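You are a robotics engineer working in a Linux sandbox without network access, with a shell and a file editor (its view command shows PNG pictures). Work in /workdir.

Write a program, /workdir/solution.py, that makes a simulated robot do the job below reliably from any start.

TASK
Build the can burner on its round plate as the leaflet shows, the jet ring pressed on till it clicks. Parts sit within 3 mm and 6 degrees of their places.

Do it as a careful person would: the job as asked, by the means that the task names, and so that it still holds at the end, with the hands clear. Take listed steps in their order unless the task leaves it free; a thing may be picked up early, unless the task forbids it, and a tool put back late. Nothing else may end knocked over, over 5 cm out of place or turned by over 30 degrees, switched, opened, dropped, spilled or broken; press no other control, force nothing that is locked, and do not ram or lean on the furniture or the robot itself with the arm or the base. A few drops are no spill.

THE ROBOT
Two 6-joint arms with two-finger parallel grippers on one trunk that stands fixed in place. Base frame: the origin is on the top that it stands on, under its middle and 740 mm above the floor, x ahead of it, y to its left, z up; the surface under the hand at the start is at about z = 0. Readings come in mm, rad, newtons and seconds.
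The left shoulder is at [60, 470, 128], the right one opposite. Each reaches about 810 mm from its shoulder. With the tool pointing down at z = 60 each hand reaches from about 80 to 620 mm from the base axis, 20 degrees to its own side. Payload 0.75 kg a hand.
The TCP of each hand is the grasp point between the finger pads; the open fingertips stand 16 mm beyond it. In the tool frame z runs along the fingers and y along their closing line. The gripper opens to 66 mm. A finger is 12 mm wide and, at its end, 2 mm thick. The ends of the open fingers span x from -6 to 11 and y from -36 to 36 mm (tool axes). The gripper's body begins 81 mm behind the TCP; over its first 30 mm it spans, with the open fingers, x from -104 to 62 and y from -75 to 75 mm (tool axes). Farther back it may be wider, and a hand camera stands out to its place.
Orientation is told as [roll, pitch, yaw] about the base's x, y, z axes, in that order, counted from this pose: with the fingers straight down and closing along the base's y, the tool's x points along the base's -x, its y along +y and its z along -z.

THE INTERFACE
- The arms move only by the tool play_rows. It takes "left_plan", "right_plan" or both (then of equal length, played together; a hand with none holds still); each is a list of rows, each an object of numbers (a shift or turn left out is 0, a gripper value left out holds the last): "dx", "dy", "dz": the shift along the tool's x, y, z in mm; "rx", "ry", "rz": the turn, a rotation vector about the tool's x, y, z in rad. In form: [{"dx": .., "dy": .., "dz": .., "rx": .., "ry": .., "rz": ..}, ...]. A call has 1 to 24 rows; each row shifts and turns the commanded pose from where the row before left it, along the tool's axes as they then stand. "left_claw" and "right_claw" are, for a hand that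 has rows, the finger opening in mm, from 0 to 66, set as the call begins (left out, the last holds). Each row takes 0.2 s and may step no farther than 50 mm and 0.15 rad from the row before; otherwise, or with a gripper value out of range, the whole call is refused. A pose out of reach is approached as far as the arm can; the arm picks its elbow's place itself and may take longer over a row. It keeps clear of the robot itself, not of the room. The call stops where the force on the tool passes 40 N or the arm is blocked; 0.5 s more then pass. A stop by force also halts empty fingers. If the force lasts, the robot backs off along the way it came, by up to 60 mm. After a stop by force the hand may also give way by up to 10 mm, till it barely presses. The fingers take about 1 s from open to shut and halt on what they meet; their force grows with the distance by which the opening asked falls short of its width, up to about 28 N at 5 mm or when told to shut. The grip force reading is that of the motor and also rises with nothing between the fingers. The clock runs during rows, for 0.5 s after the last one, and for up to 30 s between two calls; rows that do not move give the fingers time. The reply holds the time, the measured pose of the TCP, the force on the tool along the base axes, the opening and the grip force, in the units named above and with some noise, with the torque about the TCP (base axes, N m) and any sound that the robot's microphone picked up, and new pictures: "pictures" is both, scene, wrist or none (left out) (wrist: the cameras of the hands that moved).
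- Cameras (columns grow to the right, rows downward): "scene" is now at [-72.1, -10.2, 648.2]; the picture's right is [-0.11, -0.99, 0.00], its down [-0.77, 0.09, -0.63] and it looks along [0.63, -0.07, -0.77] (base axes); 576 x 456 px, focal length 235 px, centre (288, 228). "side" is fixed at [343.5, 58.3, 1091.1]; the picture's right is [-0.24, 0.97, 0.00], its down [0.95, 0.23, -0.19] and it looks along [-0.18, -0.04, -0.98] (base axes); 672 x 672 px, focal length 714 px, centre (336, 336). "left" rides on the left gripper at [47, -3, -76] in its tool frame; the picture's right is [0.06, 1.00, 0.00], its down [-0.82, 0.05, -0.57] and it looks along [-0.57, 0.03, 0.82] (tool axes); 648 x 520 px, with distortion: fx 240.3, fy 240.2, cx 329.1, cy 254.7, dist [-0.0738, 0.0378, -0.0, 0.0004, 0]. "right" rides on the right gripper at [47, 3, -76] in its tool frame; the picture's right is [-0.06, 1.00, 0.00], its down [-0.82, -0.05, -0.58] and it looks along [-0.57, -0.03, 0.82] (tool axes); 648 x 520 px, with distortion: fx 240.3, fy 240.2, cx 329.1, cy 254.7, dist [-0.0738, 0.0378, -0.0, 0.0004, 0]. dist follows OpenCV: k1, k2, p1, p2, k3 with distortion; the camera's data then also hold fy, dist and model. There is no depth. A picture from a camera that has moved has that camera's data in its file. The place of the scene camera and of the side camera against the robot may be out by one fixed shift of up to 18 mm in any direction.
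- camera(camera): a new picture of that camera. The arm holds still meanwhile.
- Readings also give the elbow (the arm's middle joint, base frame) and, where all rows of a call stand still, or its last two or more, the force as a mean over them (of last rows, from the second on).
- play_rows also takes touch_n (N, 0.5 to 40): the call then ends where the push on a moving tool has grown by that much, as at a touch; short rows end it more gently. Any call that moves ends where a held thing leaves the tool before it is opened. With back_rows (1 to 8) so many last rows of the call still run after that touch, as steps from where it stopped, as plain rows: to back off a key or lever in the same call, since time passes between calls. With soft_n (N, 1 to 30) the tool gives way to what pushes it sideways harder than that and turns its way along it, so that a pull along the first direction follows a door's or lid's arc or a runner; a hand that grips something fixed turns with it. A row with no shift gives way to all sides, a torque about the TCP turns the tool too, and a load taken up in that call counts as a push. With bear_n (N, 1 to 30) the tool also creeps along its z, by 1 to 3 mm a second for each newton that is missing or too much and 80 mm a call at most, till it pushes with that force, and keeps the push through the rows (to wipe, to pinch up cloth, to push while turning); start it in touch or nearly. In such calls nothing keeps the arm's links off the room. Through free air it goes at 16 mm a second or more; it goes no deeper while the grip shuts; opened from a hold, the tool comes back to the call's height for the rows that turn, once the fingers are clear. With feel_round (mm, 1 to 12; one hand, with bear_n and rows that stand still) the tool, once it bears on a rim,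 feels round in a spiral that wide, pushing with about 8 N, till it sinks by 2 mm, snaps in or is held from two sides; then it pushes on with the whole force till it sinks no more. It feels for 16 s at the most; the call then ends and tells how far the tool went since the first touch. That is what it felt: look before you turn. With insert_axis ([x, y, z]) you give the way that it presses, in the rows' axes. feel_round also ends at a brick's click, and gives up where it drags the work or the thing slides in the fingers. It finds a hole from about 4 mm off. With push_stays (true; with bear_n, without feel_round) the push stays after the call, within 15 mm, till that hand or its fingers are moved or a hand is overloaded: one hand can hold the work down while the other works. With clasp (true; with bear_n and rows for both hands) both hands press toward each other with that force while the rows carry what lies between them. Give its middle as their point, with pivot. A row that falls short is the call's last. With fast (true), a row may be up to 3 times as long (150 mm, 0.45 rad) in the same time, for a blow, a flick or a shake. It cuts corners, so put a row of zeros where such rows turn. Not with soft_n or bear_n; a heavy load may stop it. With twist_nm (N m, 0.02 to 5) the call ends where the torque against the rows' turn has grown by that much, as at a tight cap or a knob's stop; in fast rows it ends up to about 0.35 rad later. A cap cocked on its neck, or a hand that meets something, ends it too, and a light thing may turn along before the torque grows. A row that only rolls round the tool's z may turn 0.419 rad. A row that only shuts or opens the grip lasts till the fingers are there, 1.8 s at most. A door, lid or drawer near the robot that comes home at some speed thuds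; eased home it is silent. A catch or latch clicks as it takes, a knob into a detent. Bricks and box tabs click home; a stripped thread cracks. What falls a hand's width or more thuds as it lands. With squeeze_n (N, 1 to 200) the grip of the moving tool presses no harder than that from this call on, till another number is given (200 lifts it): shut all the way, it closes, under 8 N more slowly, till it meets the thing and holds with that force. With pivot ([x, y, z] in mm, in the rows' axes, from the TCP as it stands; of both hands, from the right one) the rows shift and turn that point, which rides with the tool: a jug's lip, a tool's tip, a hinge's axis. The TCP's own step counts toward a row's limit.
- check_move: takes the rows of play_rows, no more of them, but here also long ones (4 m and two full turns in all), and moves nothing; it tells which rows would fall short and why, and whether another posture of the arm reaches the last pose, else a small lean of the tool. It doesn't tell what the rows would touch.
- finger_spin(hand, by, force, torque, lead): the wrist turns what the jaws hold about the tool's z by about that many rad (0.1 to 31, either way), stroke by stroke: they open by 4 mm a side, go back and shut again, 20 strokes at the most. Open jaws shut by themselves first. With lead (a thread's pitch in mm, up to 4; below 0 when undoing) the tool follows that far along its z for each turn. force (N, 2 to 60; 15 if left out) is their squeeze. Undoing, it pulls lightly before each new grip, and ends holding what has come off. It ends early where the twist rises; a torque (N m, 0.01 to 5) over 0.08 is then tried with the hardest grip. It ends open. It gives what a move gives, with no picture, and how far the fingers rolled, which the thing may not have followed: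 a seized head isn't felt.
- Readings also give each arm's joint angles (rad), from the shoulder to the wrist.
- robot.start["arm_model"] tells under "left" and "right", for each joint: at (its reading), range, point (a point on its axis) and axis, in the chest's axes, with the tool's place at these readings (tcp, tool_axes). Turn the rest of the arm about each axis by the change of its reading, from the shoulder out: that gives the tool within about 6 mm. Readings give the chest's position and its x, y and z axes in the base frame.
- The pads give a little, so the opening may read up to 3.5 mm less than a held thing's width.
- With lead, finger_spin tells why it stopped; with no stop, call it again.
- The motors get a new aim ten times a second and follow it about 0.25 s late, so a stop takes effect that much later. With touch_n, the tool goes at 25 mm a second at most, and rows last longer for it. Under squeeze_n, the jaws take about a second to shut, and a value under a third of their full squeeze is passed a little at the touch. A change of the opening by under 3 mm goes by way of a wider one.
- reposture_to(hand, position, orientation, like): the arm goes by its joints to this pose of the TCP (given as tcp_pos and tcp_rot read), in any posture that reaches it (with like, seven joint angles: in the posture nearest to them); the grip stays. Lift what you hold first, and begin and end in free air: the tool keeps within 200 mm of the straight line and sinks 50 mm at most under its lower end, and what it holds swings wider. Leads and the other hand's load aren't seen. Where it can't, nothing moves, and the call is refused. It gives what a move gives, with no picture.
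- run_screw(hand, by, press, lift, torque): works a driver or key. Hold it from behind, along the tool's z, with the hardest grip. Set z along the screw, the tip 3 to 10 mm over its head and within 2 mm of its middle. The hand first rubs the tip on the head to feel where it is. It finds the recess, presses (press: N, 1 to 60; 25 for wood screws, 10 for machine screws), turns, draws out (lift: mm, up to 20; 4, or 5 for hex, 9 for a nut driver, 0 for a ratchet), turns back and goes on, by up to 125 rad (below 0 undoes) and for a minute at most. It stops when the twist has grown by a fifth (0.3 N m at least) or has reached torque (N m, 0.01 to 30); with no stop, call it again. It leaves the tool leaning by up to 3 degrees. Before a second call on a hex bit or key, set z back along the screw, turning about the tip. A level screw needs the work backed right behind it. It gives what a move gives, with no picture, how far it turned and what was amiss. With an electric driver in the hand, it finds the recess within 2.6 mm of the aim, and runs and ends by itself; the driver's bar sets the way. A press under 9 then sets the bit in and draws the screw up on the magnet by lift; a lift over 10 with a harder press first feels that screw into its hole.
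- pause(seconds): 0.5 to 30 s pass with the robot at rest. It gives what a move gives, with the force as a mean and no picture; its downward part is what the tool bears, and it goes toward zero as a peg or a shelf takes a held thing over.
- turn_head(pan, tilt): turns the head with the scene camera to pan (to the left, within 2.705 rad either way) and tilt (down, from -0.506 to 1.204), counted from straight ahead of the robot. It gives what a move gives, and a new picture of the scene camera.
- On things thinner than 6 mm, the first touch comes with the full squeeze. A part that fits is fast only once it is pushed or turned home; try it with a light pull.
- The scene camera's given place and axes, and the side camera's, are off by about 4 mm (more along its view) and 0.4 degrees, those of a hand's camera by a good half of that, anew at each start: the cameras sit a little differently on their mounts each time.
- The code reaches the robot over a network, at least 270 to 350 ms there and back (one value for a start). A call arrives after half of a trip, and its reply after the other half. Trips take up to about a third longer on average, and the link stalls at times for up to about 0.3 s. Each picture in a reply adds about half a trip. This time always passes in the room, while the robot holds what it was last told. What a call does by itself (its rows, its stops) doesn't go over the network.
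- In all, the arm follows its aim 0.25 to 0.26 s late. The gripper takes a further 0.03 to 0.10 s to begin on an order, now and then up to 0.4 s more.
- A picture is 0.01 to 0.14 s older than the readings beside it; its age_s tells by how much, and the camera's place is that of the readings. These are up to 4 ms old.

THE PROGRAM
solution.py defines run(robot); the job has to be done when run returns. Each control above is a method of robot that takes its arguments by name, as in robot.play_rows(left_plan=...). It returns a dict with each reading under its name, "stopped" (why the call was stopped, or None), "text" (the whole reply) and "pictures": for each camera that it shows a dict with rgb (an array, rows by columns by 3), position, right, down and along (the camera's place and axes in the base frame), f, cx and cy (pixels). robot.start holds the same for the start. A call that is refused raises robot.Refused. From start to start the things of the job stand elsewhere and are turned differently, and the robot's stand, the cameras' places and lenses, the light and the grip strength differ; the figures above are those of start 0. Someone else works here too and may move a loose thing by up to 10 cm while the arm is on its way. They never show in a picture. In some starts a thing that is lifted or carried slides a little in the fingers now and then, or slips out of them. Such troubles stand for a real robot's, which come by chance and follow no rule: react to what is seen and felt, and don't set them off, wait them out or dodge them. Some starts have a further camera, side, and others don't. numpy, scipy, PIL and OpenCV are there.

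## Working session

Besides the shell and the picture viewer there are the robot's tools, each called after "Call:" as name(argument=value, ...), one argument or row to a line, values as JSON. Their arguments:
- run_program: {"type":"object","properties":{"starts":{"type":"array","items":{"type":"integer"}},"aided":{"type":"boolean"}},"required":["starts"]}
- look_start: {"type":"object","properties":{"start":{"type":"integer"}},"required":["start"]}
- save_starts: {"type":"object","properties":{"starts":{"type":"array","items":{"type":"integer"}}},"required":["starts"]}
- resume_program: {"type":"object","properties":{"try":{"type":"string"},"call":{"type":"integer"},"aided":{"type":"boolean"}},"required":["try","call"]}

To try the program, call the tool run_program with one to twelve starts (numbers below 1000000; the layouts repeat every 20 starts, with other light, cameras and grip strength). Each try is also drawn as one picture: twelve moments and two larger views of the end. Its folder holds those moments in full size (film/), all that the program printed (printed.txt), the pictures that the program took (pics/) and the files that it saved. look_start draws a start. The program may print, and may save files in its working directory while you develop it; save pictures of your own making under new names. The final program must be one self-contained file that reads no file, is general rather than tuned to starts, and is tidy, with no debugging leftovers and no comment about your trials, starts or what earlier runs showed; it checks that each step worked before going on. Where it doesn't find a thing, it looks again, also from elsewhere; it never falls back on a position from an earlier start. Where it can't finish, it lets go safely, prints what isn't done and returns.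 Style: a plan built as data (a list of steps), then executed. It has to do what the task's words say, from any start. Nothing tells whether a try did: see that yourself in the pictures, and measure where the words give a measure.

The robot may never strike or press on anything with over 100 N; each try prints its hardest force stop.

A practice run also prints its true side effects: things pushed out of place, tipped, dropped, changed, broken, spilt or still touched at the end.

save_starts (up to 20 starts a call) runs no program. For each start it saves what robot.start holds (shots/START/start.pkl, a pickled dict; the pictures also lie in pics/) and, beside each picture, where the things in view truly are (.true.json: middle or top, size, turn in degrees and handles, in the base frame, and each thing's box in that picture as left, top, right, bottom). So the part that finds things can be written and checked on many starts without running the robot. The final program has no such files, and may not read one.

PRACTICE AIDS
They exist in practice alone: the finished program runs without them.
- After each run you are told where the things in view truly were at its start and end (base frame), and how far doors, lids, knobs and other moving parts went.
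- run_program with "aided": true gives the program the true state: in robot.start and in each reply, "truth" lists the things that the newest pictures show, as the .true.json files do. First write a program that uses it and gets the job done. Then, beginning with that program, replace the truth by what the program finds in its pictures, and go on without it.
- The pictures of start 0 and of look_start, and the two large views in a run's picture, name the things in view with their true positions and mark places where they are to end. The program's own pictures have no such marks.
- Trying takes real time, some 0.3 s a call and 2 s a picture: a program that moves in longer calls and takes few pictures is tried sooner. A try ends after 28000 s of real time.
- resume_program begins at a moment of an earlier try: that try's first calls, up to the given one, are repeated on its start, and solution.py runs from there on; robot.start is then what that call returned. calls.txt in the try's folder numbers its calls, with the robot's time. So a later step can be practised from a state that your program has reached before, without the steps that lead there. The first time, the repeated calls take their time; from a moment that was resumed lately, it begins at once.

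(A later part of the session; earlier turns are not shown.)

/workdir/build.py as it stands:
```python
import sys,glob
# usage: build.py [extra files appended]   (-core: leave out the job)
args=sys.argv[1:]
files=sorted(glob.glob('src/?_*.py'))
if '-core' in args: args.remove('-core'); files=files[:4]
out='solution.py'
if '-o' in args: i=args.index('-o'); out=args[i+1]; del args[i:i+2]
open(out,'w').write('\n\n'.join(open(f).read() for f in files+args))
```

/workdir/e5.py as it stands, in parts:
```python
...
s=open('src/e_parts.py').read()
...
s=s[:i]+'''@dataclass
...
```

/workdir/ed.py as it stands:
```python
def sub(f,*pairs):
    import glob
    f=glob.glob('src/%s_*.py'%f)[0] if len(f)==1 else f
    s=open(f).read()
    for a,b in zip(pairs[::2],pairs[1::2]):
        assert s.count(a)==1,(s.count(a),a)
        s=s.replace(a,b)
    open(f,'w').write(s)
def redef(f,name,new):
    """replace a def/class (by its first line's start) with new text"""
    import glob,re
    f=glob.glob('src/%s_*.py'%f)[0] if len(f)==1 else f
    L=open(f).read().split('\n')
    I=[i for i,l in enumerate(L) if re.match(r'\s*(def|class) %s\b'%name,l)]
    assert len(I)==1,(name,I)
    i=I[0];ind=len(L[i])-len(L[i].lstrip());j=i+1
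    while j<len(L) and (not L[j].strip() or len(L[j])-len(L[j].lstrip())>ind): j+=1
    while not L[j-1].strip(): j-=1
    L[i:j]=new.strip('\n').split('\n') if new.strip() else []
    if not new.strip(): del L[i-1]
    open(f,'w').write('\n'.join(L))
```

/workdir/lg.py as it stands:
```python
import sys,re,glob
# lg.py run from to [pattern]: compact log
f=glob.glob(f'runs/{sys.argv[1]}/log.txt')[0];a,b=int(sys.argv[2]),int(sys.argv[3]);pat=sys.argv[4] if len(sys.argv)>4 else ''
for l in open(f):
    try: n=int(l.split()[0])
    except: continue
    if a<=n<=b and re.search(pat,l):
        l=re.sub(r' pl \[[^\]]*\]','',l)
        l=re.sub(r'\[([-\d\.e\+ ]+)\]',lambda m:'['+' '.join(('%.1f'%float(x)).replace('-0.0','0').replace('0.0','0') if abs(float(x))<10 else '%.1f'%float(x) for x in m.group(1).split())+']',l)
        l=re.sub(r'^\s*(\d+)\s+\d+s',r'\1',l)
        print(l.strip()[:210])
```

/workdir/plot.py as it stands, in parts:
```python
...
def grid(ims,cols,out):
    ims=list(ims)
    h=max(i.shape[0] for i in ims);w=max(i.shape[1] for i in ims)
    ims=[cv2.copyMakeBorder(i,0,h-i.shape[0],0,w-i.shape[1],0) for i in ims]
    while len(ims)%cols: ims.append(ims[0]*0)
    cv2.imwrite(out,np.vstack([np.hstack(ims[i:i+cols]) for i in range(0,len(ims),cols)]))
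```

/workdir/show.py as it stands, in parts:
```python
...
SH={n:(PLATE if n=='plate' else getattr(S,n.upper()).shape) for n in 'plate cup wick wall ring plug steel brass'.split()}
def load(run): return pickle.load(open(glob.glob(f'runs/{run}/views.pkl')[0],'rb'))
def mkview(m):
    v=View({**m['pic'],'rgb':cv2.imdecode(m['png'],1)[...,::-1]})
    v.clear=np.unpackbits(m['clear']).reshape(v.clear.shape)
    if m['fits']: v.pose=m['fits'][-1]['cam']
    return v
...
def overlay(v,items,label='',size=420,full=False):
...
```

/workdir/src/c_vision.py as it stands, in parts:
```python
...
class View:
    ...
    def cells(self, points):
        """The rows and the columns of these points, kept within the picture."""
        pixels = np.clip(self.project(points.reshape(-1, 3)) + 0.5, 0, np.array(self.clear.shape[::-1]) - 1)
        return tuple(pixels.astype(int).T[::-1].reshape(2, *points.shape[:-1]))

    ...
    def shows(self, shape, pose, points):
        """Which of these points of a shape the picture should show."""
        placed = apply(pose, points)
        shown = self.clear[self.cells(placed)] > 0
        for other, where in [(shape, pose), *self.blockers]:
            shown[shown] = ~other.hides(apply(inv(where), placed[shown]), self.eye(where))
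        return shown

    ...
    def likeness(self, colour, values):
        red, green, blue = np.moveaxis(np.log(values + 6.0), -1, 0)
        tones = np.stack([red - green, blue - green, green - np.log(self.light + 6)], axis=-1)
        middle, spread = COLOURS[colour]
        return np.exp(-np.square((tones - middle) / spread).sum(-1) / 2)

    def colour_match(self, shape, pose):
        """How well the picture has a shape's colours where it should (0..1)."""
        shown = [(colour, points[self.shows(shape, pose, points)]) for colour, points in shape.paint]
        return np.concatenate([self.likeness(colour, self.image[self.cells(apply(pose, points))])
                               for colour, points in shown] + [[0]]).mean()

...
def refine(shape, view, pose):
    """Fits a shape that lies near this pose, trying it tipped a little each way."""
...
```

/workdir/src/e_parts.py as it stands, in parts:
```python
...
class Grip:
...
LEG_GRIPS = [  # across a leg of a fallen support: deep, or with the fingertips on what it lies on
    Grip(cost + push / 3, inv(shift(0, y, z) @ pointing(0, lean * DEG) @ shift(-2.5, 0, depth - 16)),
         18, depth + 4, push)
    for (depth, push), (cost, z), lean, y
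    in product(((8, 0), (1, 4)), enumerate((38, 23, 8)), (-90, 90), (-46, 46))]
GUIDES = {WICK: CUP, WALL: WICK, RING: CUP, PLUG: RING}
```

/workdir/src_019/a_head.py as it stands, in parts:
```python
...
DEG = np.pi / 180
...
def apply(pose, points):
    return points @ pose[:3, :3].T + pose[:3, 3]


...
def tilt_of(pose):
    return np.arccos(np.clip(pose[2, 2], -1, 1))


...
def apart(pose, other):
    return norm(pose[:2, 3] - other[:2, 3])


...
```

```bash
cd /workdir && for s in 2 3 7 9 12 13; do echo == $s; python3 lg.py 022_start$s 30 200 'grip .*46\. ' | cut -c1-140; done; python3 show.py 022_start9 39 41 42 022_start7 114 115 128 -f
```

```text
== 2
37 grip steel ('right', 'tip [-1.0 -46.0 38.0] lean 0', 1.3333333333333333)
100 grip brass ('right', 'tip [8.0 46.0 8.0] lean 180', 2.0)
== 3
32 grip steel ('right', 'tip [1.0 -46.0 8.0] lean 180', 3.333333333333333)
91 grip brass ('right', 'tip [8.0 -46.0 23.0] lean 180', 1.0)
== 7
47 grip steel ('right', 'tip [1.0 46.0 38.0] lean 180', 1.3333333333333333)
107 grip brass ('left', 'tip [1.0 46.0 38.0] lean 180', 1.3333333333333333)
120 grip brass ('left', 'tip [1.0 46.0 38.0] lean 180', 1.3333333333333333)
133 grip brass ('left', 'tip [1.0 46.0 38.0] lean 180', 1.3333333333333333)
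== 9
32 grip steel ('right', 'tip [1.0 46.0 38.0] lean 180', 1.3333333333333333)
35 grip steel ('right', 'tip [1.0 46.0 38.0] lean 180', 1.3333333333333333)
46 grip steel ('right', 'tip [8.0 -46.0 23.0] lean 180', 1.0)
108 grip brass ('right', 'tip [8.0 -46.0 23.0] lean 180', 1.0)
== 12
39 grip steel ('left', 'tip [1.0 46.0 38.0] lean 180', 1.3333333333333333)
55 grip steel ('right', 'tip [-8.0 46.0 38.0] lean 0', 0.0)
115 grip brass ('right', 'tip [1.0 -46.0 38.0] lean 180', 1.3333333333333333)
== 13
32 grip steel ('right', 'tip [1.0 46.0 38.0] lean 180', 1.3333333333333333)
45 grip steel ('left', 'tip [-8.0 -46.0 8.0] lean 0', 2.0)
106 grip brass ('right', 'tip [1.0 -46.0 23.0] lean 180', 2.333333333333333)
```

View /workdir/v/a.png

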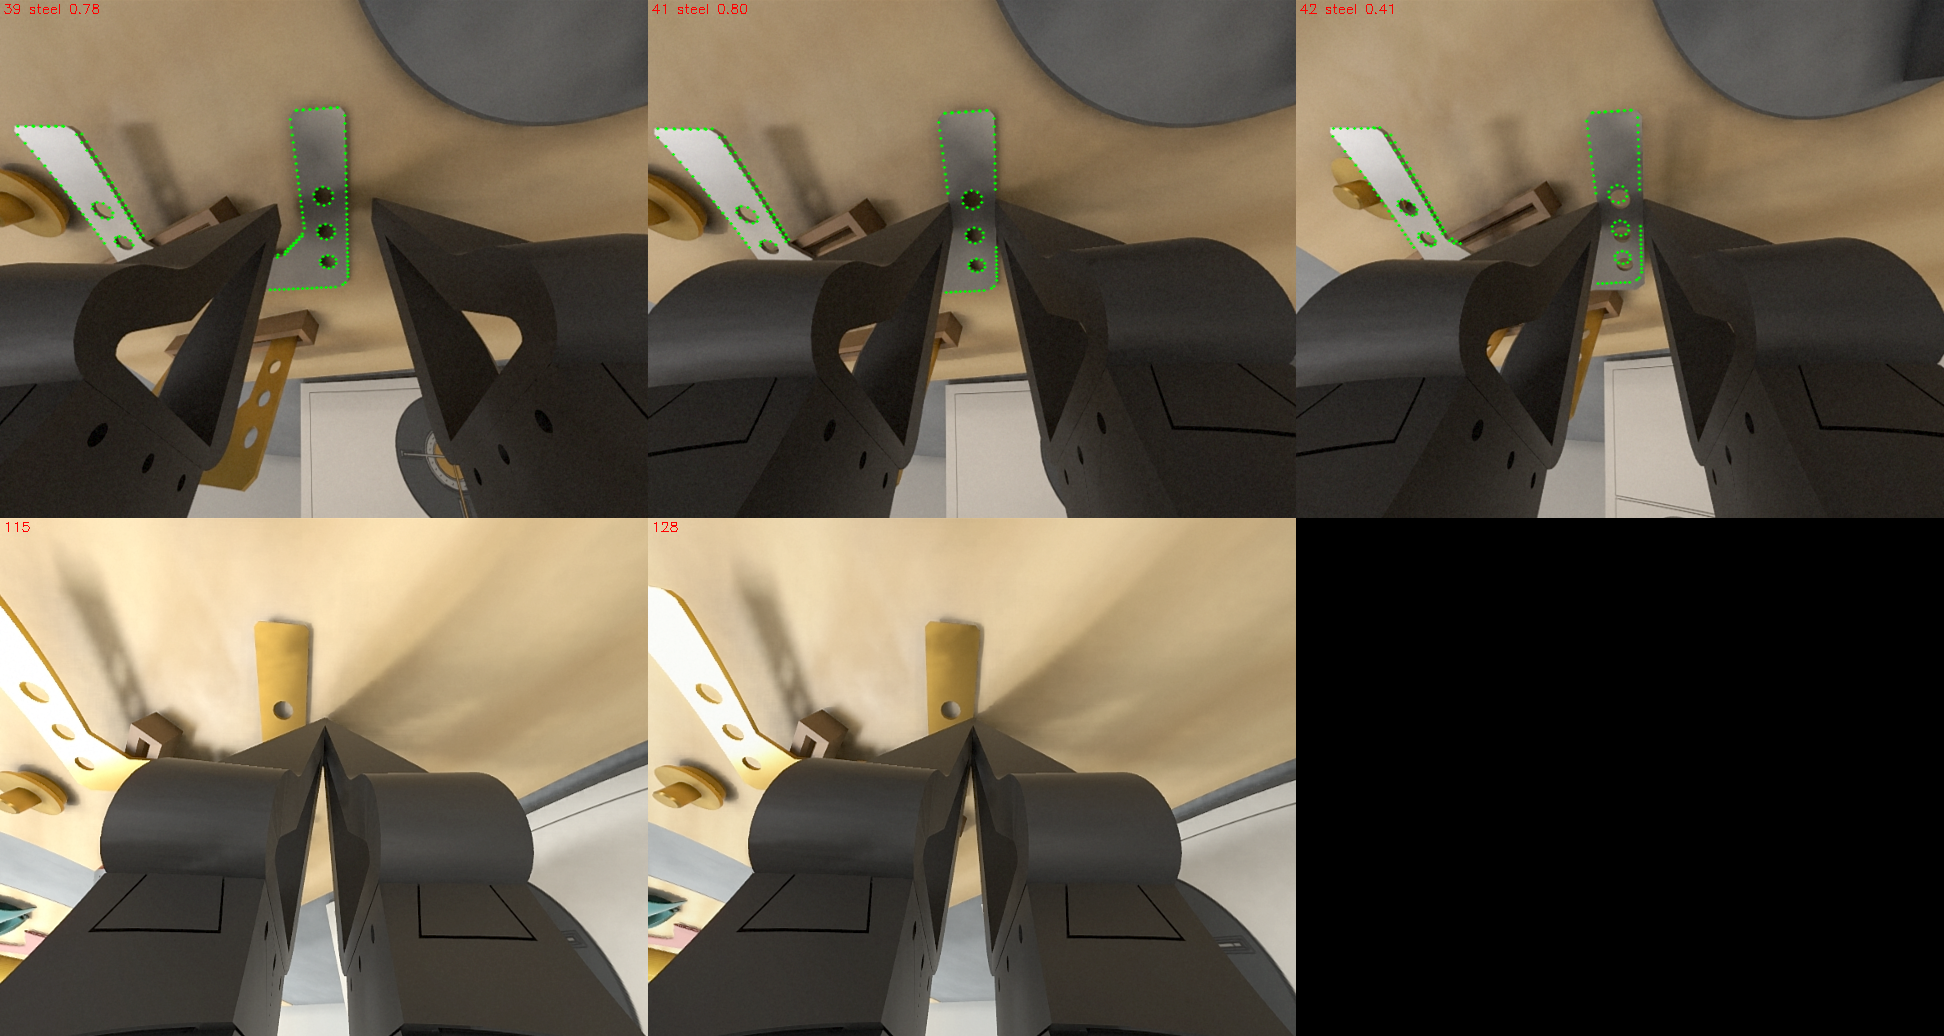

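```bash
cd /workdir && cat > e7.py <<'EOF'
from ed import *
sub('e','Grip(cost + push / 3,','Grip(cost + push,','((8, 0), (1, 4))','((9, 0), (1, 7))')
EOF
python3 e7.py; python3 build.py dev.py; rm -rf src_022; cp -r src src_022
```

```text
(no output)
```

Call:
run_program(
  starts=[29,48,49,50,51,52,53,54,55,56,57,58],
)

```text
start 29: the program ran to its end; ended at 593 s after 198 calls; force stops 0; side effects: none; picture: runs/023_start29/film.png
truly, at the start (base frame, mm): blue fuel cup middle [344.0, 210.0, 18.0], turned -56.0 degrees; black felt wick middle [219.0, 289.0, 22.0], turned 153.0 degrees; copper inner wall middle [419.0, 212.0, 26.0], turned 58.0 degrees; brass filler plug middle [306.0, -261.0, 19.0], turned 168.0 degrees; steel pot support middle [355.0, -220.0, 48.0], turned -90.0 degrees; brass pot support middle [430.0, -220.0, 48.0], turned -90.0 degrees; red jet ring middle [137.0, 55.0, 15.0], turned -69.0 degrees; steel priming plate middle [309.0, -20.0, 20.0], turned -90.0 degrees; can burner board middle [344.0, -20.0, 12.0], turned -90.0 degrees; can burner leaflet middle [611.0, -8.0, 133.0], turned -92.0 degrees
truly, at the end (base frame, mm): blue fuel cup middle [309.0, -19.0, 26.0], turned -72.0 degrees; black felt wick middle [309.0, -19.0, 33.0], turned -146.0 degrees; copper inner wall middle [309.0, -20.0, 37.0], turned 60.0 degrees; brass filler plug middle [310.0, -19.0, 60.0], turned -148.0 degrees; steel pot support middle [309.0, -20.0, 56.0], turned -90.0 degrees; brass pot support middle [308.0, -20.0, 56.0], turned 180.0 degrees; red jet ring middle [309.0, -19.0, 42.0], turned -20.0 degrees; steel priming plate middle [309.0, -20.0, 20.0], turned -90.0 degrees; can burner board middle [344.0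, -20.0, 12.0], turned -90.0 degrees; teal pack towel middle [165.0, -762.0, 21.0], its own corners [[262.0, -681.0, 1.0], [236.0, -755.0, 1.0], [125.0, -864.0, 18.0], [182.0, -691.0, 7.0]], 22% lying open; blue bandana middle [470.0, -768.0, 25.0], its own corners [[526.0, -728.0, 38.0], [614.0, -743.0, 8.0], [357.0, -746.0, 91.0], [341.0, -805.0, 0.0]], 21% lying open
The can burner is built.

start 48: the program ran to its end; ended at 592 s after 197 calls; force stops 0; side effects: none; picture: runs/023_start48/film.png
truly, at the start (base frame, mm): blue fuel cup middle [311.0, 296.0, 18.0], turned -39.0 degrees; black felt wick middle [391.0, 276.0, 22.0], turned -171.0 degrees; copper inner wall middle [379.0, 175.0, 26.0], turned 159.0 degrees; brass filler plug middle [257.0, -180.0, 19.0], turned -21.0 degrees; steel pot support middle [305.0, -120.0, 48.0], turned -90.0 degrees; brass pot support middle [380.0, -120.0, 48.0], turned -90.0 degrees; red jet ring middle [125.0, 116.0, 20.0], turned -137.0 degrees; steel priming plate middle [259.0, 80.0, 20.0], turned -90.0 degrees; can burner board middle [294.0, 80.0, 12.0], turned -90.0 degrees; can burner leaflet middle [554.0, 80.0, 133.0], turned -90.0 degrees
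truly, at the end (base frame, mm): blue fuel cup middle [259.0, 81.0, 26.0], turned -56.0 degrees; black felt wick middle [258.0, 81.0, 33.0], turned 160.0 degrees; copper inner wall middle [259.0, 81.0, 37.0], turned 126.0 degrees; brass filler plug middle [259.0, 80.0, 60.0], turned 29.0 degrees; steel pot support middle [259.0, 80.0, 56.0], turned -90.0 degrees; brass pot support middle [258.0, 80.0, 56.0], turned -180.0 degrees; red jet ring middle [259.0, 81.0, 42.0], turned -55.0 degrees; blue bandana middle [420.0, -668.0, 25.0], its own corners [[476.0, -628.0, 38.0], [564.0, -643.0, 8.0], [307.0, -646.0, 91.0], [291.0, -705.0, 0.0]], 21% lying open; steel priming plate middle [259.0, 80.0, 20.0], turned -90.0 degrees; teal pack towel middle [115.0, -662.0, 21.0], its own corners [[212.0, -581.0, 1.0], [186.0, -655.0, 1.0], [75.0, -764.0, 18.0], [132.0, -591.0, 7.0]], 22% lying open; can burner board middle [294.0, 80.0, 12.0], turned -90.0 degrees; can burner leaflet middle [554.0, 80.0, 133.0], turned -90.0 degrees
Trouble: the black felt wick is not where it was.
The can burner is built.

start 49: the program ran to its end; ended at 571 s after 182 calls; force stops 0; side effects: none; picture: runs/023_start49/film.png
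truly, at the start (base frame, mm): blue fuel cup middle [344.0, 210.0, 18.0], turned -56.0 degrees; black felt wick middle [219.0, 289.0, 22.0], turned 153.0 degrees; copper inner wall middle [419.0, 212.0, 26.0], turned 58.0 degrees; brass filler plug middle [306.0, -261.0, 19.0], turned 168.0 degrees; steel pot support middle [355.0, -220.0, 48.0], turned -90.0 degrees; brass pot support middle [430.0, -220.0, 48.0], turned -90.0 degrees; red jet ring middle [137.0, 55.0, 15.0], turned -69.0 degrees; steel priming plate middle [309.0, -20.0, 20.0], turned -90.0 degrees; can burner board middle [344.0, -20.0, 12.0], turned -90.0 degrees; can burner leaflet middle [611.0, -8.0, 133.0], turned -92.0 degrees
truly, at the end (base frame, mm): blue fuel cup middle [309.0, -20.0, 26.0], turned -71.0 degrees; black felt wick middle [309.0, -21.0, 33.0], turned -143.0 degrees; copper inner wall middle [310.0, -20.0, 37.0], turned 43.0 degrees; brass filler plug middle [309.0, -19.0, 60.0], turned -150.0 degrees; steel pot support middle [309.0, -20.0, 56.0], turned -90.0 degrees; brass pot support middle [309.0, -20.0, 56.0], turned -180.0 degrees; red jet ring middle [309.0, -20.0, 42.0], turned -24.0 degrees; steel priming plate middle [309.0, -20.0, 20.0], turned -90.0 degrees; can burner board middle [344.0, -20.0, 12.0], turned -90.0 degrees; teal pack towel middle [165.0, -762.0, 21.0], its own corners [[262.0, -681.0, 1.0], [236.0, -755.0, 1.0], [125.0, -864.0, 18.0], [182.0, -691.0, 7.0]], 22% lying open; blue bandana middle [470.0, -768.0, 25.0], its own corners [[526.0, -728.0, 38.0], [614.0, -743.0, 8.0], [357.0, -746.0, 91.0], [341.0, -805.0, 0.0]], 21% lying open
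The can burner is built.

start 50: the program ran to its end; ended at 596 s after 192 calls; force stops 0; side effects: none; picture: runs/023_start50/film.png
truly, at the start (base frame, mm): blue fuel cup middle [229.0, 166.0, 18.0], turned -68.0 degrees; black felt wick middle [259.0, 299.0, 22.0], turned 134.0 degrees; copper inner wall middle [117.0, 255.0, 26.0], turned -3.0 degrees; brass filler plug middle [352.0, -23.0, 19.0], turned 68.0 degrees; steel pot support middle [255.0, -170.0, 48.0], turned -90.0 degrees; brass pot support middle [330.0, -170.0, 48.0], turned -90.0 degrees; red jet ring middle [124.0, -84.0, 24.0], turned -30.0 degrees; can burner leaflet middle [522.0, 23.0, 133.0], turned -90.0 degrees; can burner board middle [244.0, 30.0, 12.0], turned -90.0 degrees; steel priming plate middle [209.0, 30.0, 20.0], turned -90.0 degrees
truly, at the end (base frame, mm): blue fuel cup middle [210.0, 30.0, 26.0], turned -38.0 degrees; black felt wick middle [210.0, 31.0, 33.0], turned 163.0 degrees; copper inner wall middle [211.0, 30.0, 37.0], turned 125.0 degrees; brass filler plug middle [210.0, 30.0, 60.0], turned 70.0 degrees; steel pot support middle [209.0, 30.0, 56.0], turned -90.0 degrees; brass pot support middle [209.0, 30.0, 56.0], turned 180.0 degrees; red jet ring middle [210.0, 30.0, 42.0], turned -59.0 degrees; blue bandana middle [370.0, -718.0, 25.0], its own corners [[426.0, -678.0, 38.0], [513.0, -693.0, 8.0], [257.0, -696.0, 91.0], [241.0, -755.0, 0.0]], 21% lying open; steel priming plate middle [209.0, 30.0, 20.0], turned -90.0 degrees; can burner board middle [244.0, 30.0, 12.0], turned -90.0 degrees; teal pack towel middle [65.0, -712.0, 21.0], its own corners [[161.0, -631.0, 1.0], [136.0, -705.0, 1.0], [25.0, -814.0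, 18.0], [82.0, -641.0, 7.0]], 22% lying open; can burner leaflet middle [522.0, 23.0, 133.0], turned -90.0 degrees
The can burner is built.

start 51: the program ran to its end; ended at 610 s after 203 calls; force stops 0; side effects: none; picture: runs/023_start51/film.png
truly, at the start (base frame, mm): blue fuel cup middle [117.0, 18.0, 9.0], turned 30.0 degrees; black felt wick middle [457.0, 215.0, 22.0], turned -64.0 degrees; copper inner wall middle [467.0, -36.0, 26.0], turned 176.0 degrees; brass filler plug middle [231.0, -133.0, 19.0], turned -103.0 degrees; steel pot support middle [355.0, -120.0, 48.0], turned -90.0 degrees; brass pot support middle [430.0, -120.0, 48.0], turned -90.0 degrees; red jet ring middle [439.0, 132.0, 24.0], turned -60.0 degrees; steel priming plate middle [309.0, 80.0, 20.0], turned -90.0 degrees; can burner board middle [344.0, 80.0, 12.0], turned -90.0 degrees; can burner leaflet middle [620.0, 54.0, 133.0], turned -91.0 degrees
truly, at the end (base frame, mm): blue fuel cup middle [309.0, 81.0, 26.0], turned 148.0 degrees; black felt wick middle [308.0, 81.0, 33.0], turned -49.0 degrees; copper inner wall middle [308.0, 81.0, 37.0], turned -169.0 degrees; brass filler plug middle [309.0, 80.0, 60.0], turned -102.0 degrees; steel pot support middle [309.0, 80.0, 56.0], turned -90.0 degrees; brass pot support middle [308.0, 80.0, 56.0], turned 180.0 degrees; red jet ring middle [309.0, 81.0, 42.0], turned -45.0 degrees; teal pack towel middle [165.0, -662.0, 21.0], its own corners [[262.0, -581.0, 1.0], [236.0, -655.0, 1.0], [125.0, -764.0, 18.0], [182.0, -591.0, 7.0]], 22% lying open; blue bandana middle [470.0, -668.0, 25.0], its own corners [[526.0, -628.0, 38.0], [614.0, -643.0, 8.0], [357.0, -646.0, 91.0], [341.0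, -705.0, 0.0]], 21% lying open; steel priming plate middle [309.0, 80.0, 20.0], turned -90.0 degrees; can burner board middle [344.0, 80.0, 12.0], turned -90.0 degrees
The can burner is built.

start 52: the program ran to its end; ended at 598 s after 197 calls; force stops 0; side effects: none; picture: runs/023_start52/film.png
truly, at the start (base frame, mm): blue fuel cup middle [374.0, 37.0, 18.0], turned 100.0 degrees; black felt wick middle [342.0, 271.0, 22.0], turned -55.0 degrees; copper inner wall middle [155.0, 46.0, 26.0], turned 140.0 degrees; brass filler plug middle [404.0, -34.0, 19.0], turned -80.0 degrees; steel pot support middle [305.0, -170.0, 48.0], turned -90.0 degrees; brass pot support middle [380.0, -170.0, 48.0], turned -90.0 degrees; red jet ring middle [441.0, -235.0, 24.0], turned -130.0 degrees; can burner board middle [294.0, 30.0, 12.0], turned -90.0 degrees; steel priming plate middle [259.0, 30.0, 20.0], turned -90.0 degrees; can burner leaflet middle [558.0, 43.0, 133.0], turned -91.0 degrees
truly, at the end (base frame, mm): blue fuel cup middle [259.0, 29.0, 26.0], turned 86.0 degrees; black felt wick middle [259.0, 29.0, 33.0], turned -66.0 degrees; copper inner wall middle [258.0, 29.0, 37.0], turned 154.0 degrees; brass filler plug middle [258.0, 30.0, 60.0], turned -67.0 degrees; steel pot support middle [259.0, 30.0, 56.0], turned -90.0 degrees; brass pot support middle [259.0, 30.0, 56.0], turned -180.0 degrees; red jet ring middle [259.0, 29.0, 42.0], turned 170.0 degrees; blue bandana middle [420.0, -718.0, 25.0], its own corners [[476.0, -678.0, 38.0], [564.0, -693.0, 8.0], [307.0, -696.0, 91.0], [291.0, -755.0, 0.0]], 21% lying open; teal pack towel middle [115.0, -712.0, 21.0], its own corners [[212.0, -631.0, 1.0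], [186.0, -705.0, 1.0], [75.0, -814.0, 18.0], [132.0, -641.0, 7.0]], 22% lying open; steel priming plate middle [259.0, 30.0, 20.0], turned -90.0 degrees; can burner board middle [294.0, 30.0, 12.0], turned -90.0 degrees
The can burner is built.

start 53: the program ran to its end; ended at 618 s after 200 calls; force stops 0; side effects: none; picture: runs/023_start53/film.png
truly, at the start (base frame, mm): blue fuel cup middle [355.0, 177.0, 18.0], turned 118.0 degrees; black felt wick middle [108.0, 94.0, 22.0], turned -66.0 degrees; copper inner wall middle [255.0, 98.0, 26.0], turned -106.0 degrees; brass filler plug middle [353.0, -71.0, 19.0], turned -115.0 degrees; steel pot support middle [255.0, -220.0, 48.0], turned -90.0 degrees; brass pot support middle [330.0, -220.0, 48.0], turned -90.0 degrees; red jet ring middle [115.0, -278.0, 24.0], turned 8.0 degrees; can burner leaflet middle [514.0, 17.0, 133.0], turned -89.0 degrees; can burner board middle [244.0, -20.0, 12.0], turned -90.0 degrees; steel priming plate middle [209.0, -20.0, 20.0], turned -90.0 degrees
truly, at the end (base frame, mm): blue fuel cup middle [209.0, -21.0, 26.0], turned 130.0 degrees; black felt wick middle [209.0, -21.0, 33.0], turned -53.0 degrees; copper inner wall middle [209.0, -21.0, 37.0], turned -88.0 degrees; brass filler plug middle [209.0, -21.0, 60.0], turned -111.0 degrees; steel pot support middle [209.0, -19.0, 56.0], turned -90.0 degrees; brass pot support middle [209.0, -20.0, 56.0], turned 180.0 degrees; red jet ring middle [209.0, -21.0, 42.0], turned 9.0 degrees; blue bandana middle [370.0, -768.0, 25.0], its own corners [[426.0, -728.0, 38.0], [513.0, -743.0, 8.0], [257.0, -746.0, 91.0], [241.0, -805.0, 0.0]], 21% lying open; can burner board middle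 [244.0, -20.0, 12.0], turned -90.0 degrees; steel priming plate middle [209.0, -20.0, 20.0], turned -90.0 degrees
Trouble: the copper inner wall is not where it was.
The can burner is built.

start 54: the program ran to its end; ended at 603 s after 193 calls; force stops 0; side effects: none; picture: runs/023_start54/film.png
truly, at the start (base frame, mm): blue fuel cup middle [137.0, -107.0, 9.0], turned -168.0 degrees; black felt wick middle [455.0, 175.0, 22.0], turned 50.0 degrees; copper inner wall middle [425.0, 14.0, 26.0], turned -83.0 degrees; brass filler plug middle [186.0, 94.0, 16.0], turned 57.0 degrees; steel pot support middle [355.0, -120.0, 48.0], turned -90.0 degrees; brass pot support middle [430.0, -120.0, 48.0], turned -90.0 degrees; red jet ring middle [202.0, -238.0, 24.0], turned -133.0 degrees; steel priming plate middle [309.0, 80.0, 20.0], turned -90.0 degrees; can burner board middle [344.0, 80.0, 12.0], turned -90.0 degrees; can burner leaflet middle [611.0, 111.0, 133.0], turned -92.0 degrees
truly, at the end (base frame, mm): blue fuel cup middle [309.0, 79.0, 26.0], turned 164.0 degrees; black felt wick middle [310.0, 79.0, 33.0], turned 6.0 degrees; copper inner wall middle [310.0, 79.0, 37.0], turned -56.0 degrees; brass filler plug middle [309.0, 80.0, 60.0], turned 142.0 degrees; steel pot support middle [309.0, 80.0, 56.0], turned -90.0 degrees; brass pot support middle [309.0, 80.0, 56.0], turned 180.0 degrees; red jet ring middle [309.0, 79.0, 42.0], turned -147.0 degrees; teal pack towel middle [165.0, -662.0, 21.0], its own corners [[261.0, -581.0, 1.0], [236.0, -655.0, 1.0], [125.0, -764.0, 18.0], [182.0, -591.0, 7.0]], 22% lying open; blue bandana middle [470.0, -668.0, 25.0], its own corners [[526.0, -628.0, 38.0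], [613.0, -643.0, 8.0], [357.0, -646.0, 91.0], [341.0, -705.0, 0.0]], 21% lying open; steel priming plate middle [309.0, 80.0, 20.0], turned -90.0 degrees; can burner board middle [344.0, 80.0, 12.0], turned -90.0 degrees; can burner leaflet middle [611.0, 111.0, 133.0], turned -92.0 degrees
The can burner is built.

start 55: the program ran to its end; ended at 584 s after 191 calls; force stops 0; side effects: none; picture: runs/023_start55/film.png
truly, at the start (base frame, mm): blue fuel cup middle [341.0, -11.0, 18.0], turned 140.0 degrees; black felt wick middle [162.0, 273.0, 22.0], turned -144.0 degrees; copper inner wall middle [284.0, 235.0, 26.0], turned -52.0 degrees; brass filler plug middle [125.0, -260.0, 19.0], turned -56.0 degrees; steel pot support middle [255.0, -220.0, 48.0], turned -90.0 degrees; brass pot support middle [330.0, -220.0, 48.0], turned -90.0 degrees; red jet ring middle [74.0, -107.0, 20.0], turned 22.0 degrees; can burner leaflet middle [517.0, -39.0, 133.0], turned -91.0 degrees; can burner board middle [244.0, -20.0, 12.0], turned -90.0 degrees; steel priming plate middle [209.0, -20.0, 20.0], turned -90.0 degrees
truly, at the end (base frame, mm): blue fuel cup middle [209.0, -20.0, 26.0], turned 140.0 degrees; black felt wick middle [210.0, -20.0, 33.0], turned -21.0 degrees; copper inner wall middle [209.0, -21.0, 37.0], turned -53.0 degrees; brass filler plug middle [209.0, -21.0, 60.0], turned -66.0 degrees; steel pot support middle [209.0, -20.0, 56.0], turned -90.0 degrees; brass pot support middle [209.0, -20.0, 56.0], turned 0.0 degrees; red jet ring middle [209.0, -20.0, 42.0], turned -71.0 degrees; blue bandana middle [370.0, -768.0, 25.0], its own corners [[426.0, -728.0, 38.0], [514.0, -743.0, 8.0], [257.0,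 -746.0, 91.0], [241.0, -805.0, 0.0]], 21% lying open; can burner leaflet middle [517.0, -39.0, 133.0], turned -91.0 degrees; can burner board middle [244.0, -20.0, 12.0], turned -90.0 degrees; steel priming plate middle [209.0, -20.0, 20.0], turned -90.0 degrees
The can burner is built.

start 56: the program ran to its end; ended at 798 s after 226 calls; force stops 0; side effects: none; picture: runs/023_start56/film.png
truly, at the start (base frame, mm): blue fuel cup middle [421.0, 47.0, 18.0], turned -69.0 degrees; black felt wick middle [241.0, 354.0, 22.0], turned 16.0 degrees; copper inner wall middle [181.0, 50.0, 22.0], turned 28.0 degrees; brass filler plug middle [298.0, -208.0, 19.0], turned -158.0 degrees; steel pot support middle [355.0, -120.0, 48.0], turned -90.0 degrees; brass pot support middle [430.0, -120.0, 48.0], turned -90.0 degrees; red jet ring middle [203.0, -202.0, 24.0], turned 74.0 degrees; steel priming plate middle [309.0, 80.0, 20.0], turned -90.0 degrees; can burner board middle [344.0, 80.0, 12.0], turned -90.0 degrees; can burner leaflet middle [617.0, -1.0, 133.0], turned -91.0 degrees
truly, at the end (base frame, mm): blue fuel cup middle [309.0, 80.0, 26.0], turned -24.0 degrees; black felt wick middle [309.0, 79.0, 33.0], turned 127.0 degrees; copper inner wall middle [309.0, 80.0, 37.0], turned 145.0 degrees; brass filler plug middle [310.0, 79.0, 60.0], turned -146.0 degrees; steel pot support middle [309.0, 80.0, 56.0], turned -90.0 degrees; brass pot support middle [308.0, 80.0, 56.0], turned 180.0 degrees; red jet ring middle [309.0, 80.0, 42.0], turned 55.0 degrees; teal pack towel middle [165.0, -662.0, 21.0], its own corners [[262.0, -581.0, 1.0], [236.0, -655.0, 1.0], [125.0, -764.0, 18.0], [182.0, -591.0, 7.0]], 22%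 lying open; blue bandana middle [470.0, -668.0, 25.0], its own corners [[526.0, -628.0, 38.0], [614.0, -643.0, 8.0], [357.0, -646.0, 91.0], [341.0, -705.0, 0.0]], 21% lying open; steel priming plate middle [309.0, 80.0, 20.0], turned -90.0 degrees; can burner board middle [344.0, 80.0, 12.0], turned -90.0 degrees
Trouble: the blue fuel cup is not where it was.
Trouble: the left arm stopped: stopped in row 23 (left hand): the held thing left the tool; the commanded pose is now the measured one.
Trouble: the copper inner wall is not to be found.
The can burner is built.

start 57: the program ran to its end; ended at 631 s after 199 calls; force stops 0; side effects: none; picture: runs/023_start57/film.png
truly, at the start (base frame, mm): blue fuel cup middle [162.0, -156.0, 9.0], turned -81.0 degrees; black felt wick middle [413.0, 154.0, 22.0], turned -155.0 degrees; copper inner wall middle [206.0, 230.0, 26.0], turned -106.0 degrees; brass filler plug middle [287.0, -142.0, 19.0], turned -171.0 degrees; steel pot support middle [355.0, -220.0, 48.0], turned -90.0 degrees; brass pot support middle [430.0, -220.0, 48.0], turned -90.0 degrees; red jet ring middle [173.0, 18.0, 20.0], turned 37.0 degrees; steel priming plate middle [309.0, -20.0, 20.0], turned -90.0 degrees; can burner board middle [344.0, -20.0, 12.0], turned -90.0 degrees; can burner leaflet middle [610.0, -15.0, 133.0], turned -89.0 degrees
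truly, at the end (base frame, mm): blue fuel cup middle [310.0, -20.0, 26.0], turned -98.0 degrees; black felt wick middle [310.0, -20.0, 33.0], turned -154.0 degrees; copper inner wall middle [310.0, -21.0, 37.0], turned -107.0 degrees; brass filler plug middle [310.0, -20.0, 60.0], turned -127.0 degrees; steel pot support middle [309.0, -19.0, 56.0], turned -90.0 degrees; brass pot support middle [309.0, -20.0, 56.0], turned 180.0 degrees; red jet ring middle [310.0, -20.0, 42.0], turned 152.0 degrees; steel priming plate middle [309.0, -20.0, 20.0], turned -90.0 degrees; can burner board middle [344.0, -20.0, 12.0], turned -90.0 degrees; teal pack towel middle [165.0, -762.0, 21.0], its own corners [[261.0, -681.0, 1.0], [236.0, -755.0, 1.0], [125.0, -864.0, 18.0], [182.0, -691.0, 7.0]], 22% lying open; blue bandana middle [470.0, -768.0, 25.0], its own corners [[526.0, -728.0, 38.0], [613.0, -743.0, 8.0], [357.0, -746.0, 91.0], [341.0, -805.0, 0.0]], 21% lying open
Trouble: the blue fuel cup lies so that no hand can take it.
Trouble: the blue fuel cup lies so that no hand can take it.
Trouble: the blue fuel cup lies so that no hand can take it.
Trouble: the red jet ring is not where it was.
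The can burner is built.

start 58: the program ran to its end; ended at 612 s after 193 calls; force stops 0; side effects: none; picture: runs/023_start58/film.png
truly, at the start (base frame, mm): blue fuel cup middle [63.0, 88.0, 9.0], turned -21.0 degrees; black felt wick middle [198.0, 223.0, 22.0], turned -21.0 degrees; copper inner wall middle [356.0, 96.0, 26.0], turned -26.0 degrees; brass filler plug middle [99.0, -154.0, 19.0], turned -164.0 degrees; steel pot support middle [255.0, -170.0, 48.0], turned -90.0 degrees; brass pot support middle [330.0, -170.0, 48.0], turned -90.0 degrees; red jet ring middle [170.0, -94.0, 24.0], turned 69.0 degrees; can burner leaflet middle [509.0, 88.0, 133.0], turned -90.0 degrees; can burner board middle [244.0, 30.0, 12.0], turned -90.0 degrees; steel priming plate middle [209.0, 30.0, 20.0], turned -90.0 degrees
truly, at the end (base frame, mm): blue fuel cup middle [209.0, 31.0, 26.0], turned 71.0 degrees; black felt wick middle [209.0, 31.0, 33.0], turned -1.0 degrees; copper inner wall middle [209.0, 31.0, 37.0], turned -15.0 degrees; brass filler plug middle [209.0, 31.0, 60.0], turned -149.0 degrees; steel pot support middle [209.0, 30.0, 56.0], turned -90.0 degrees; brass pot support middle [209.0, 30.0, 56.0], turned -180.0 degrees; red jet ring middle [209.0, 31.0, 42.0], turned 100.0 degrees; blue bandana middle [370.0, -718.0, 25.0], its own corners [[426.0, -678.0, 38.0], [514.0, -693.0, 8.0], [257.0, -696.0, 91.0], [241.0, -755.0, 0.0]], 21% lying open; can burner leaflet middle [509.0, 88.0, 133.0], turned -90.0 degrees; steel priming plate middle [209.0, 30.0, 20.0], turned -90.0 degrees; can burner board middle [244.0, 30.0, 12.0], turned -90.0 degrees; teal pack towel middle [65.0, -712.0, 21.0], its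 own corners [[162.0, -631.0, 1.0], [136.0, -705.0, 1.0], [25.0, -814.0, 18.0], [82.0, -641.0, 7.0]], 22% lying open
The can burner is built.
```

```bash
cd /workdir; python3 lg.py 023_start57 0 45 'detect|grip|TROUB|examine cup' | uniq -c | cut -c1-150 | head -40; python3 lg.py 023_start56 55 115 'detect|grip|TROUB|held wall|check' | cut -c1-150 | head -60
```

```text
      1 3 detect plate 0.51 [316.0 -30.0 14.0] t2 0.16 [191.0 -2.0 3.0] t15
      1 19 detect cup 0.68 [160.0 -158.0 17.0] t177 0.66 [161.0 -156.0 0] t1
      8 19 grip cup None
      1 20 detect cup 0.66 [160.0 -158.0 17.0] t176 0.65 [160.0 -158.0 17.0] t176
      8 20 grip cup None
      1 21 detect cup 0.69 [160.0 -157.0 15.0] t176 0.68 [161.0 -156.0 -1.0] t1
      8 21 grip cup None
      1 22 detect cup 0.68 [161.0 -156.0 0] t1 0.68 [161.0 -156.0 -1.0] t1
      1 22 grip cup ('right', 'tip [0 1.3 11.3] lean 15', 0.0)
      1 23 examine cup [160.6 -156.2 8.7] axis [-0.4 -0.7] cup 0.69/169
      1 24 examine cup [160.5 -156.1 8.9] axis [-0.4 -0.5] cup 0.68/171
      1 25 examine cup [160.7 -156.0 8.8] axis [-0.2 -0.4] cup 0.68/174
      1 26 examine cup [160.7 -156.0 9.0] axis [-0.3 -0.3] cup 0.64/172
      1 27 examine cup [160.7 -156.1 9.1] axis [-0.3 -0.4] cup 0.61/173
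      1 39 detect wick 0.62 [413.0 152.0 9.0] t1 0.61 [413.0 152.0 9.0] t1
      1 39 grip wick ('left', 'tip [0 1.3 15.8] lean 15', 0.0)
55 detect wick 0.51 [317.0 116.0 32.0] t8 0.29 [305.0 80.0 29.0] t15
55 grip wick ('left', 'tip [0 1.3 15.8] lean 15', 0.0)
71 check wick True [-0.1 -0.4 0.2 -0.1 -0.4 0] rate 0.45
72 detect wall 0.34 [190.0 47.0 3.0] t22 0.34 [190.0 47.0 4.0] t23
73 detect wall 0.35 [188.0 51.0 4.0] t18 0.33 [185.0 48.0 5.0] t15
76 detect wall 0.33 [191.0 52.0 6.0] t25 0.30 [299.0 -212.0 15.0] t33
77 detect wall 0.17 [352.0 -79.0 3.0] t91 0.16 [454.0 -56.0 22.0] t90
78 detect wall 0.21 [442.0 -104.0 17.0] t85 0.17 [452.0 -177.0 23.0] t88
79 detect wall 0.22 [442.0 -306.0 22.0] t89 0.20 [380.0 -306.0 32.0] t88
80 detect wall 0.28 [405.0 -165.0 17.0] t28 0.22 [496.0 -38.0 28.0] t22
81 detect wall 0.21 [440.0 -139.0 20.0] t104 0.19 [462.0 -158.0 38.0] t105
82 detect wall 0.21 [454.0 -174.0 18.0] t96 0.17 [456.0 -79.0 20.0] t89
83 detect wall 0.17 [178.0 43.0 30.0] t92 0.15 [438.0 -68.0 41.0] t86
84 detect wall 0.32 [337.0 -86.0 16.0] t35 0.14 [434.0 -30.0 4.0] t13
85 detect wall 0.19 [446.0 -105.0 34.0] t32 0.13 [437.0 -86.0 18.0] t87
87 detect wall 0.24 [441.0 -75.0 3.0] t18 0.11 [470.0 164.0 20.0] t95
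88 detect wall 0.19 [507.0 -190.0 8.0] t28 0.18 [371.0 -59.0 13.0] t44
89 detect wall 0.30 [422.0 -91.0 11.0] t27 0.29 [192.0 46.0 2.0] t22
92 detect wall 0.16 [433.0 -107.0 22.0] t95 0.16 [489.0 -180.0 3.0] t36
94 detect wall 0.11 [483.0 423.0 21.0] t90 0.11 [423.0 424.0 20.0] t86
95 detect wall 0.16 [442.0 290.0 8.0] t35 0.11 [282.0 186.0 17.0] t34
96 detect wall 0.44 [190.0 41.0 1.0] t21 0.24 [338.0 -77.0 19.0] t44
96 TROUBLE in locate the copper inner wall is not to be found
97 check wick True [0.2 -0.5 0.1 -0.1 -0.4 0] rate 0.45
98 detect wall 0.34 [190.0 47.0 3.0] t21 0.34 [190.0 47.0 3.0] t21
99 detect wall 0.38 [190.0 48.0 4.0] t23 0.37 [191.0 48.0 4.0] t23
99 grip wall ('left', 'tip [0 1.3 24.8] lean 15', 0.0)
106 held wall w 34.0 d [-0.2 0.7 0.3 -0.2 -0.2 0] rel [-121.1 -30.4 -13.8] [-23.2 -0.3] F 6.5 wall 0.52/125
107 held wall w 34.0 d [0 0.4 -0.2 0.6 0 0] rel [-123.7 -28.1 9.6] [-22.3 -0.8] F -7.6 wall 0.49/123
108 held wall w 34.0 d [-0.1 -0.1 0 -0.2 0 0] rel [-1.7 2.0 42.4] [0.5 -0.9] F -4.4 plate 0.57/331 wall 0.43/121
109 held wall w 34.0 d [-0.1 -0.1 0.2 0.1 0.1 0] rel [0.1 -1.6 42.7] [-0.1 0.2] F 3.7 plate 0.55/361 wall 0.43/121
110 held wall w 34.0 d [-0.3 -0.5 1.1 0.3 0.3 0] rel [-0.5 -0.7 36.1] [-0.2 0] F 4.7 plate 0.57/324 wall 0.48/121
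111 held wall w 34.0 d [-0.1 -0.1 0.2 -0.1 0.3 0] rel [0.5 0.1 27.3] [-0.2 -0.3] F 4.5 plate 0.57/298 wall 0.45/125
112 held wall w 34.0 d [-0.1 -0.1 0 -0.1 0.1 0] rel [-0.3 0.2 20.7] [0.1 -0.4] F 4.4 plate 0.55/287 wall 0.45/105
113 held wall w 34.0 d [-0.1 -0.1 0 -0.2 0.2 0] rel [0.3 -1.0 14.8] [0 -0.6] F 4.4 plate 0.55/285 wall 0.45/108
114 held wall w 34.0 d [0 -0.1 -0.1 -0.2 0 0] rel [-0.5 -0.9 8.0] [0.4 -0.2] F 5.5 plate 0.54/285 wall 0.45/94
115 held wall w 34.0 d [0 0.1 -0.1 0.2 0 0] rel [-0.2 -0.8 3.6] [0.1 0] F 5.3 plate 0.54/295 wall 0.45/97
```

```bash
cd /workdir && cat > t6.py <<'EOF'
from show import *
ims=[]
for run,n,k in [('023_start57',19,'cup'),('023_start57',22,'cup'),('023_start56',72,'wall'),('023_start56',73,'wall'),('023_start56',84,'wall'),('023_start56',55,'wick')]:
    m=[m for m in load(run) if m['n']==n][0];v=mkview(m);f=[f for f in m['fits'] if f['shape']==k][0]
    ims.append(overlay(v,[(SH[k],f['pose'],f['cam'],[])],'%s %d q%.2f c%.2f t%.0f'%(k,n,f['q'],v.colour_match(SH[k],f['pose']),tilt_of(f['pose'])/DEG),size=400))
grid(ims,3,'v/a.png')
EOF
python3 t6.py
```

```text
(no output)
```

View /workdir/v/a.png

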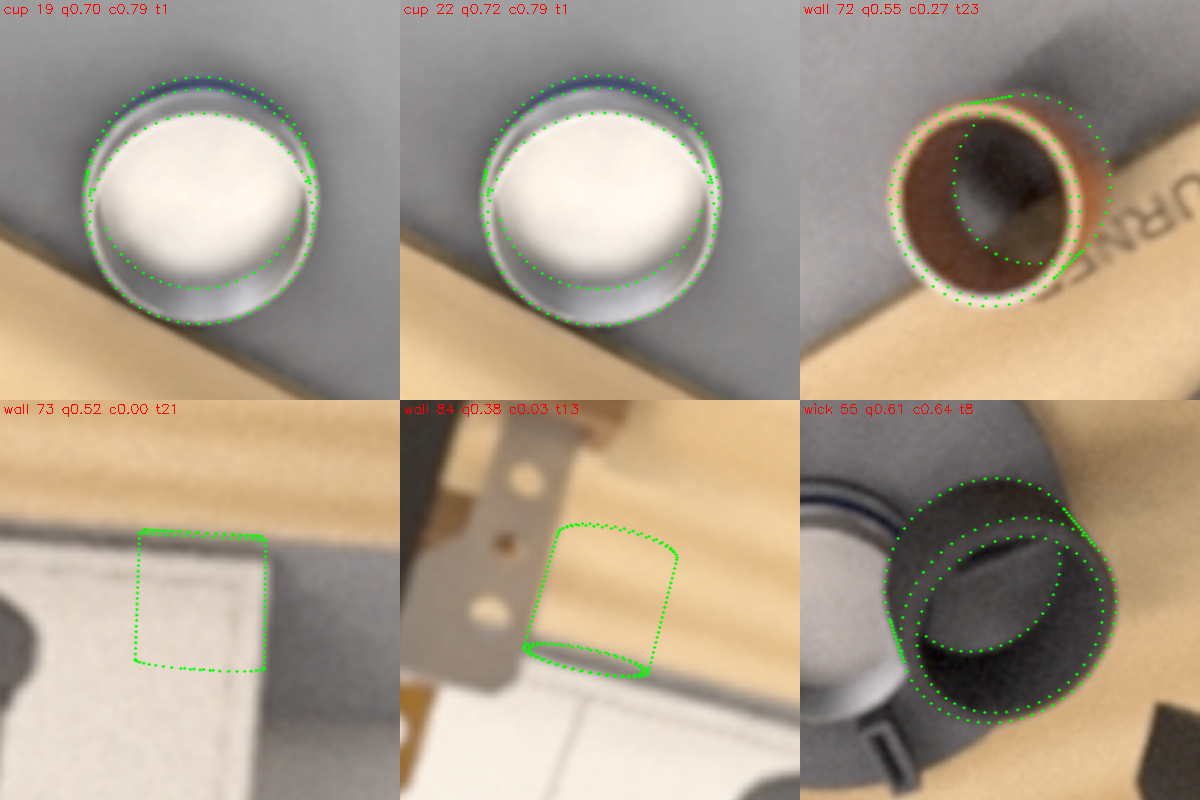

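```bash
cd /workdir && cat > ev7.py <<'EOF'
from show import *
import re
out={};KEEP=[]
for run in sorted(glob.glob('runs/019_*')+glob.glob('runs/018_*')+glob.glob('runs/023_*')):
    V=load(run[5:])
    # true pose of a part = first examine fit after a locate view
    for i,m in enumerate(V):
        if 'examine' in [f['ctx'] for f in m['fits']] and i and 'locate' in V[i-1]['ctx']:
            f=m['fits'][0];k=f['shape']
            if f['q']<.42: continue
            v=mkview(V[i-1]);v.blockers=[];s=refine(SH[k],v,f['pose'])
            if s.quality<.4 or apart(s.pose,f['pose'])>8: continue
            KEEP.append((run[5:],k,V[i-1],s.pose))
            for j,(c,pts) in enumerate(SH[k].paint):
                pts=pts[v.shows(SH[k],s.pose,pts)]
                if len(pts) and SH[k].radius:
                    val=v.image[v.cells(apply(s.pose,pts))];R,G,B=np.log(val+6).T
                    out.setdefault((k,j,c),[]).append(np.c_[R-G,B-G,G-np.log(v.light+6),v.likeness(c,val)])
pickle.dump(KEEP,open('v/located.pkl','wb'));print(len(KEEP))
np.set_printoptions(precision=2,suppress=True,linewidth=200)
for k in sorted(out):
    a=np.vstack(out[k]);print(k,len(a)//len(out[k]),*np.percentile(a[:,:3],[10,50,90],axis=0).T,'%.2f'%a[:,3].mean())
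EOF
OMP_NUM_THREADS=1 python3 ev7.py
```

```text
232
('cup', 0, 'blue') 8 [-0.12  0.06  0.14] [-0.11  0.02  0.32] [-1.28 -0.88 -0.18] 0.54
('cup', 1, 'silver') 20 [-0.02  0.03  0.07] [-0.05 -0.01  0.02] [-0.32  0.    0.33] 0.79
('cup', 2, 'silver') 19 [-0.02  0.03  0.07] [-0.05 -0.01  0.03] [-0.48 -0.12  0.21] 0.82
('cup', 3, 'silver') 12 [-0.05  0.01  0.07] [-0.04  0.01  0.08] [-1.05 -0.58 -0.13] 0.64
('plug', 0, 'brass') 20 [0.17 0.31 0.36] [-0.98 -0.88 -0.73] [-0.75 -0.32  0.16] 0.74
('plug', 1, 'brass') 16 [0.18 0.31 0.36] [-0.97 -0.88 -0.75] [-0.82 -0.38  0.14] 0.75
('plug', 2, 'brass') 20 [0.19 0.31 0.35] [-0.93 -0.88 -0.75] [-0.71 -0.38  0.11] 0.74
('ring', 0, 'red') 8 [0.18 0.53 0.78] [-0.39 -0.21  0.05] [-1.4  -1.06 -0.54] 0.46
('ring', 1, 'red') 8 [0.11 0.53 0.8 ] [-0.35 -0.15  0.05] [-1.37 -0.99 -0.45] 0.48
('ring', 2, 'silver') 20 [-0.03  0.04  0.13] [-0.18 -0.03  0.06] [-0.55 -0.34 -0.19] 0.69
('ring', 3, 'silver') 20 [-0.01  0.01  0.06] [-0.05 -0.    0.03] [-0.26  0.19  0.41] 0.70
('wall', 0, 'copper') 9 [0.26 0.39 0.53] [-0.57 -0.42 -0.23] [-1.06 -0.76 -0.47] 0.50
('wall', 1, 'copper') 9 [0.39 0.52 0.66] [-0.7  -0.51 -0.3 ] [-1.04 -0.85 -0.54] 0.70
('wall', 2, 'copper') 19 [0.28 0.41 0.53] [-0.48 -0.37 -0.24] [-0.86 -0.49 -0.14] 0.48
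('wall', 3, 'copper') 10 [0.48 0.62 0.75] [-0.85 -0.64 -0.38] [-1.63 -1.34 -0.96] 0.59
('wick', 0, 'black') 8 [0.11 0.19 0.26] [-0.34 -0.23 -0.09] [-2.28 -1.8  -0.97] 0.53
('wick', 1, 'black') 8 [0.06 0.14 0.21] [-0.25 -0.13  0.01] [-2.11 -1.79 -0.97] 0.70
('wick', 2, 'black') 20 [0.01 0.08 0.15] [-0.16 -0.04  0.04] [-1.36 -1.22 -1.07] 0.50
('wick', 3, 'black') 12 [-0.03  0.05  0.16] [-0.14  0.    0.08] [-2.73 -2.2  -1.65] 0.70
```

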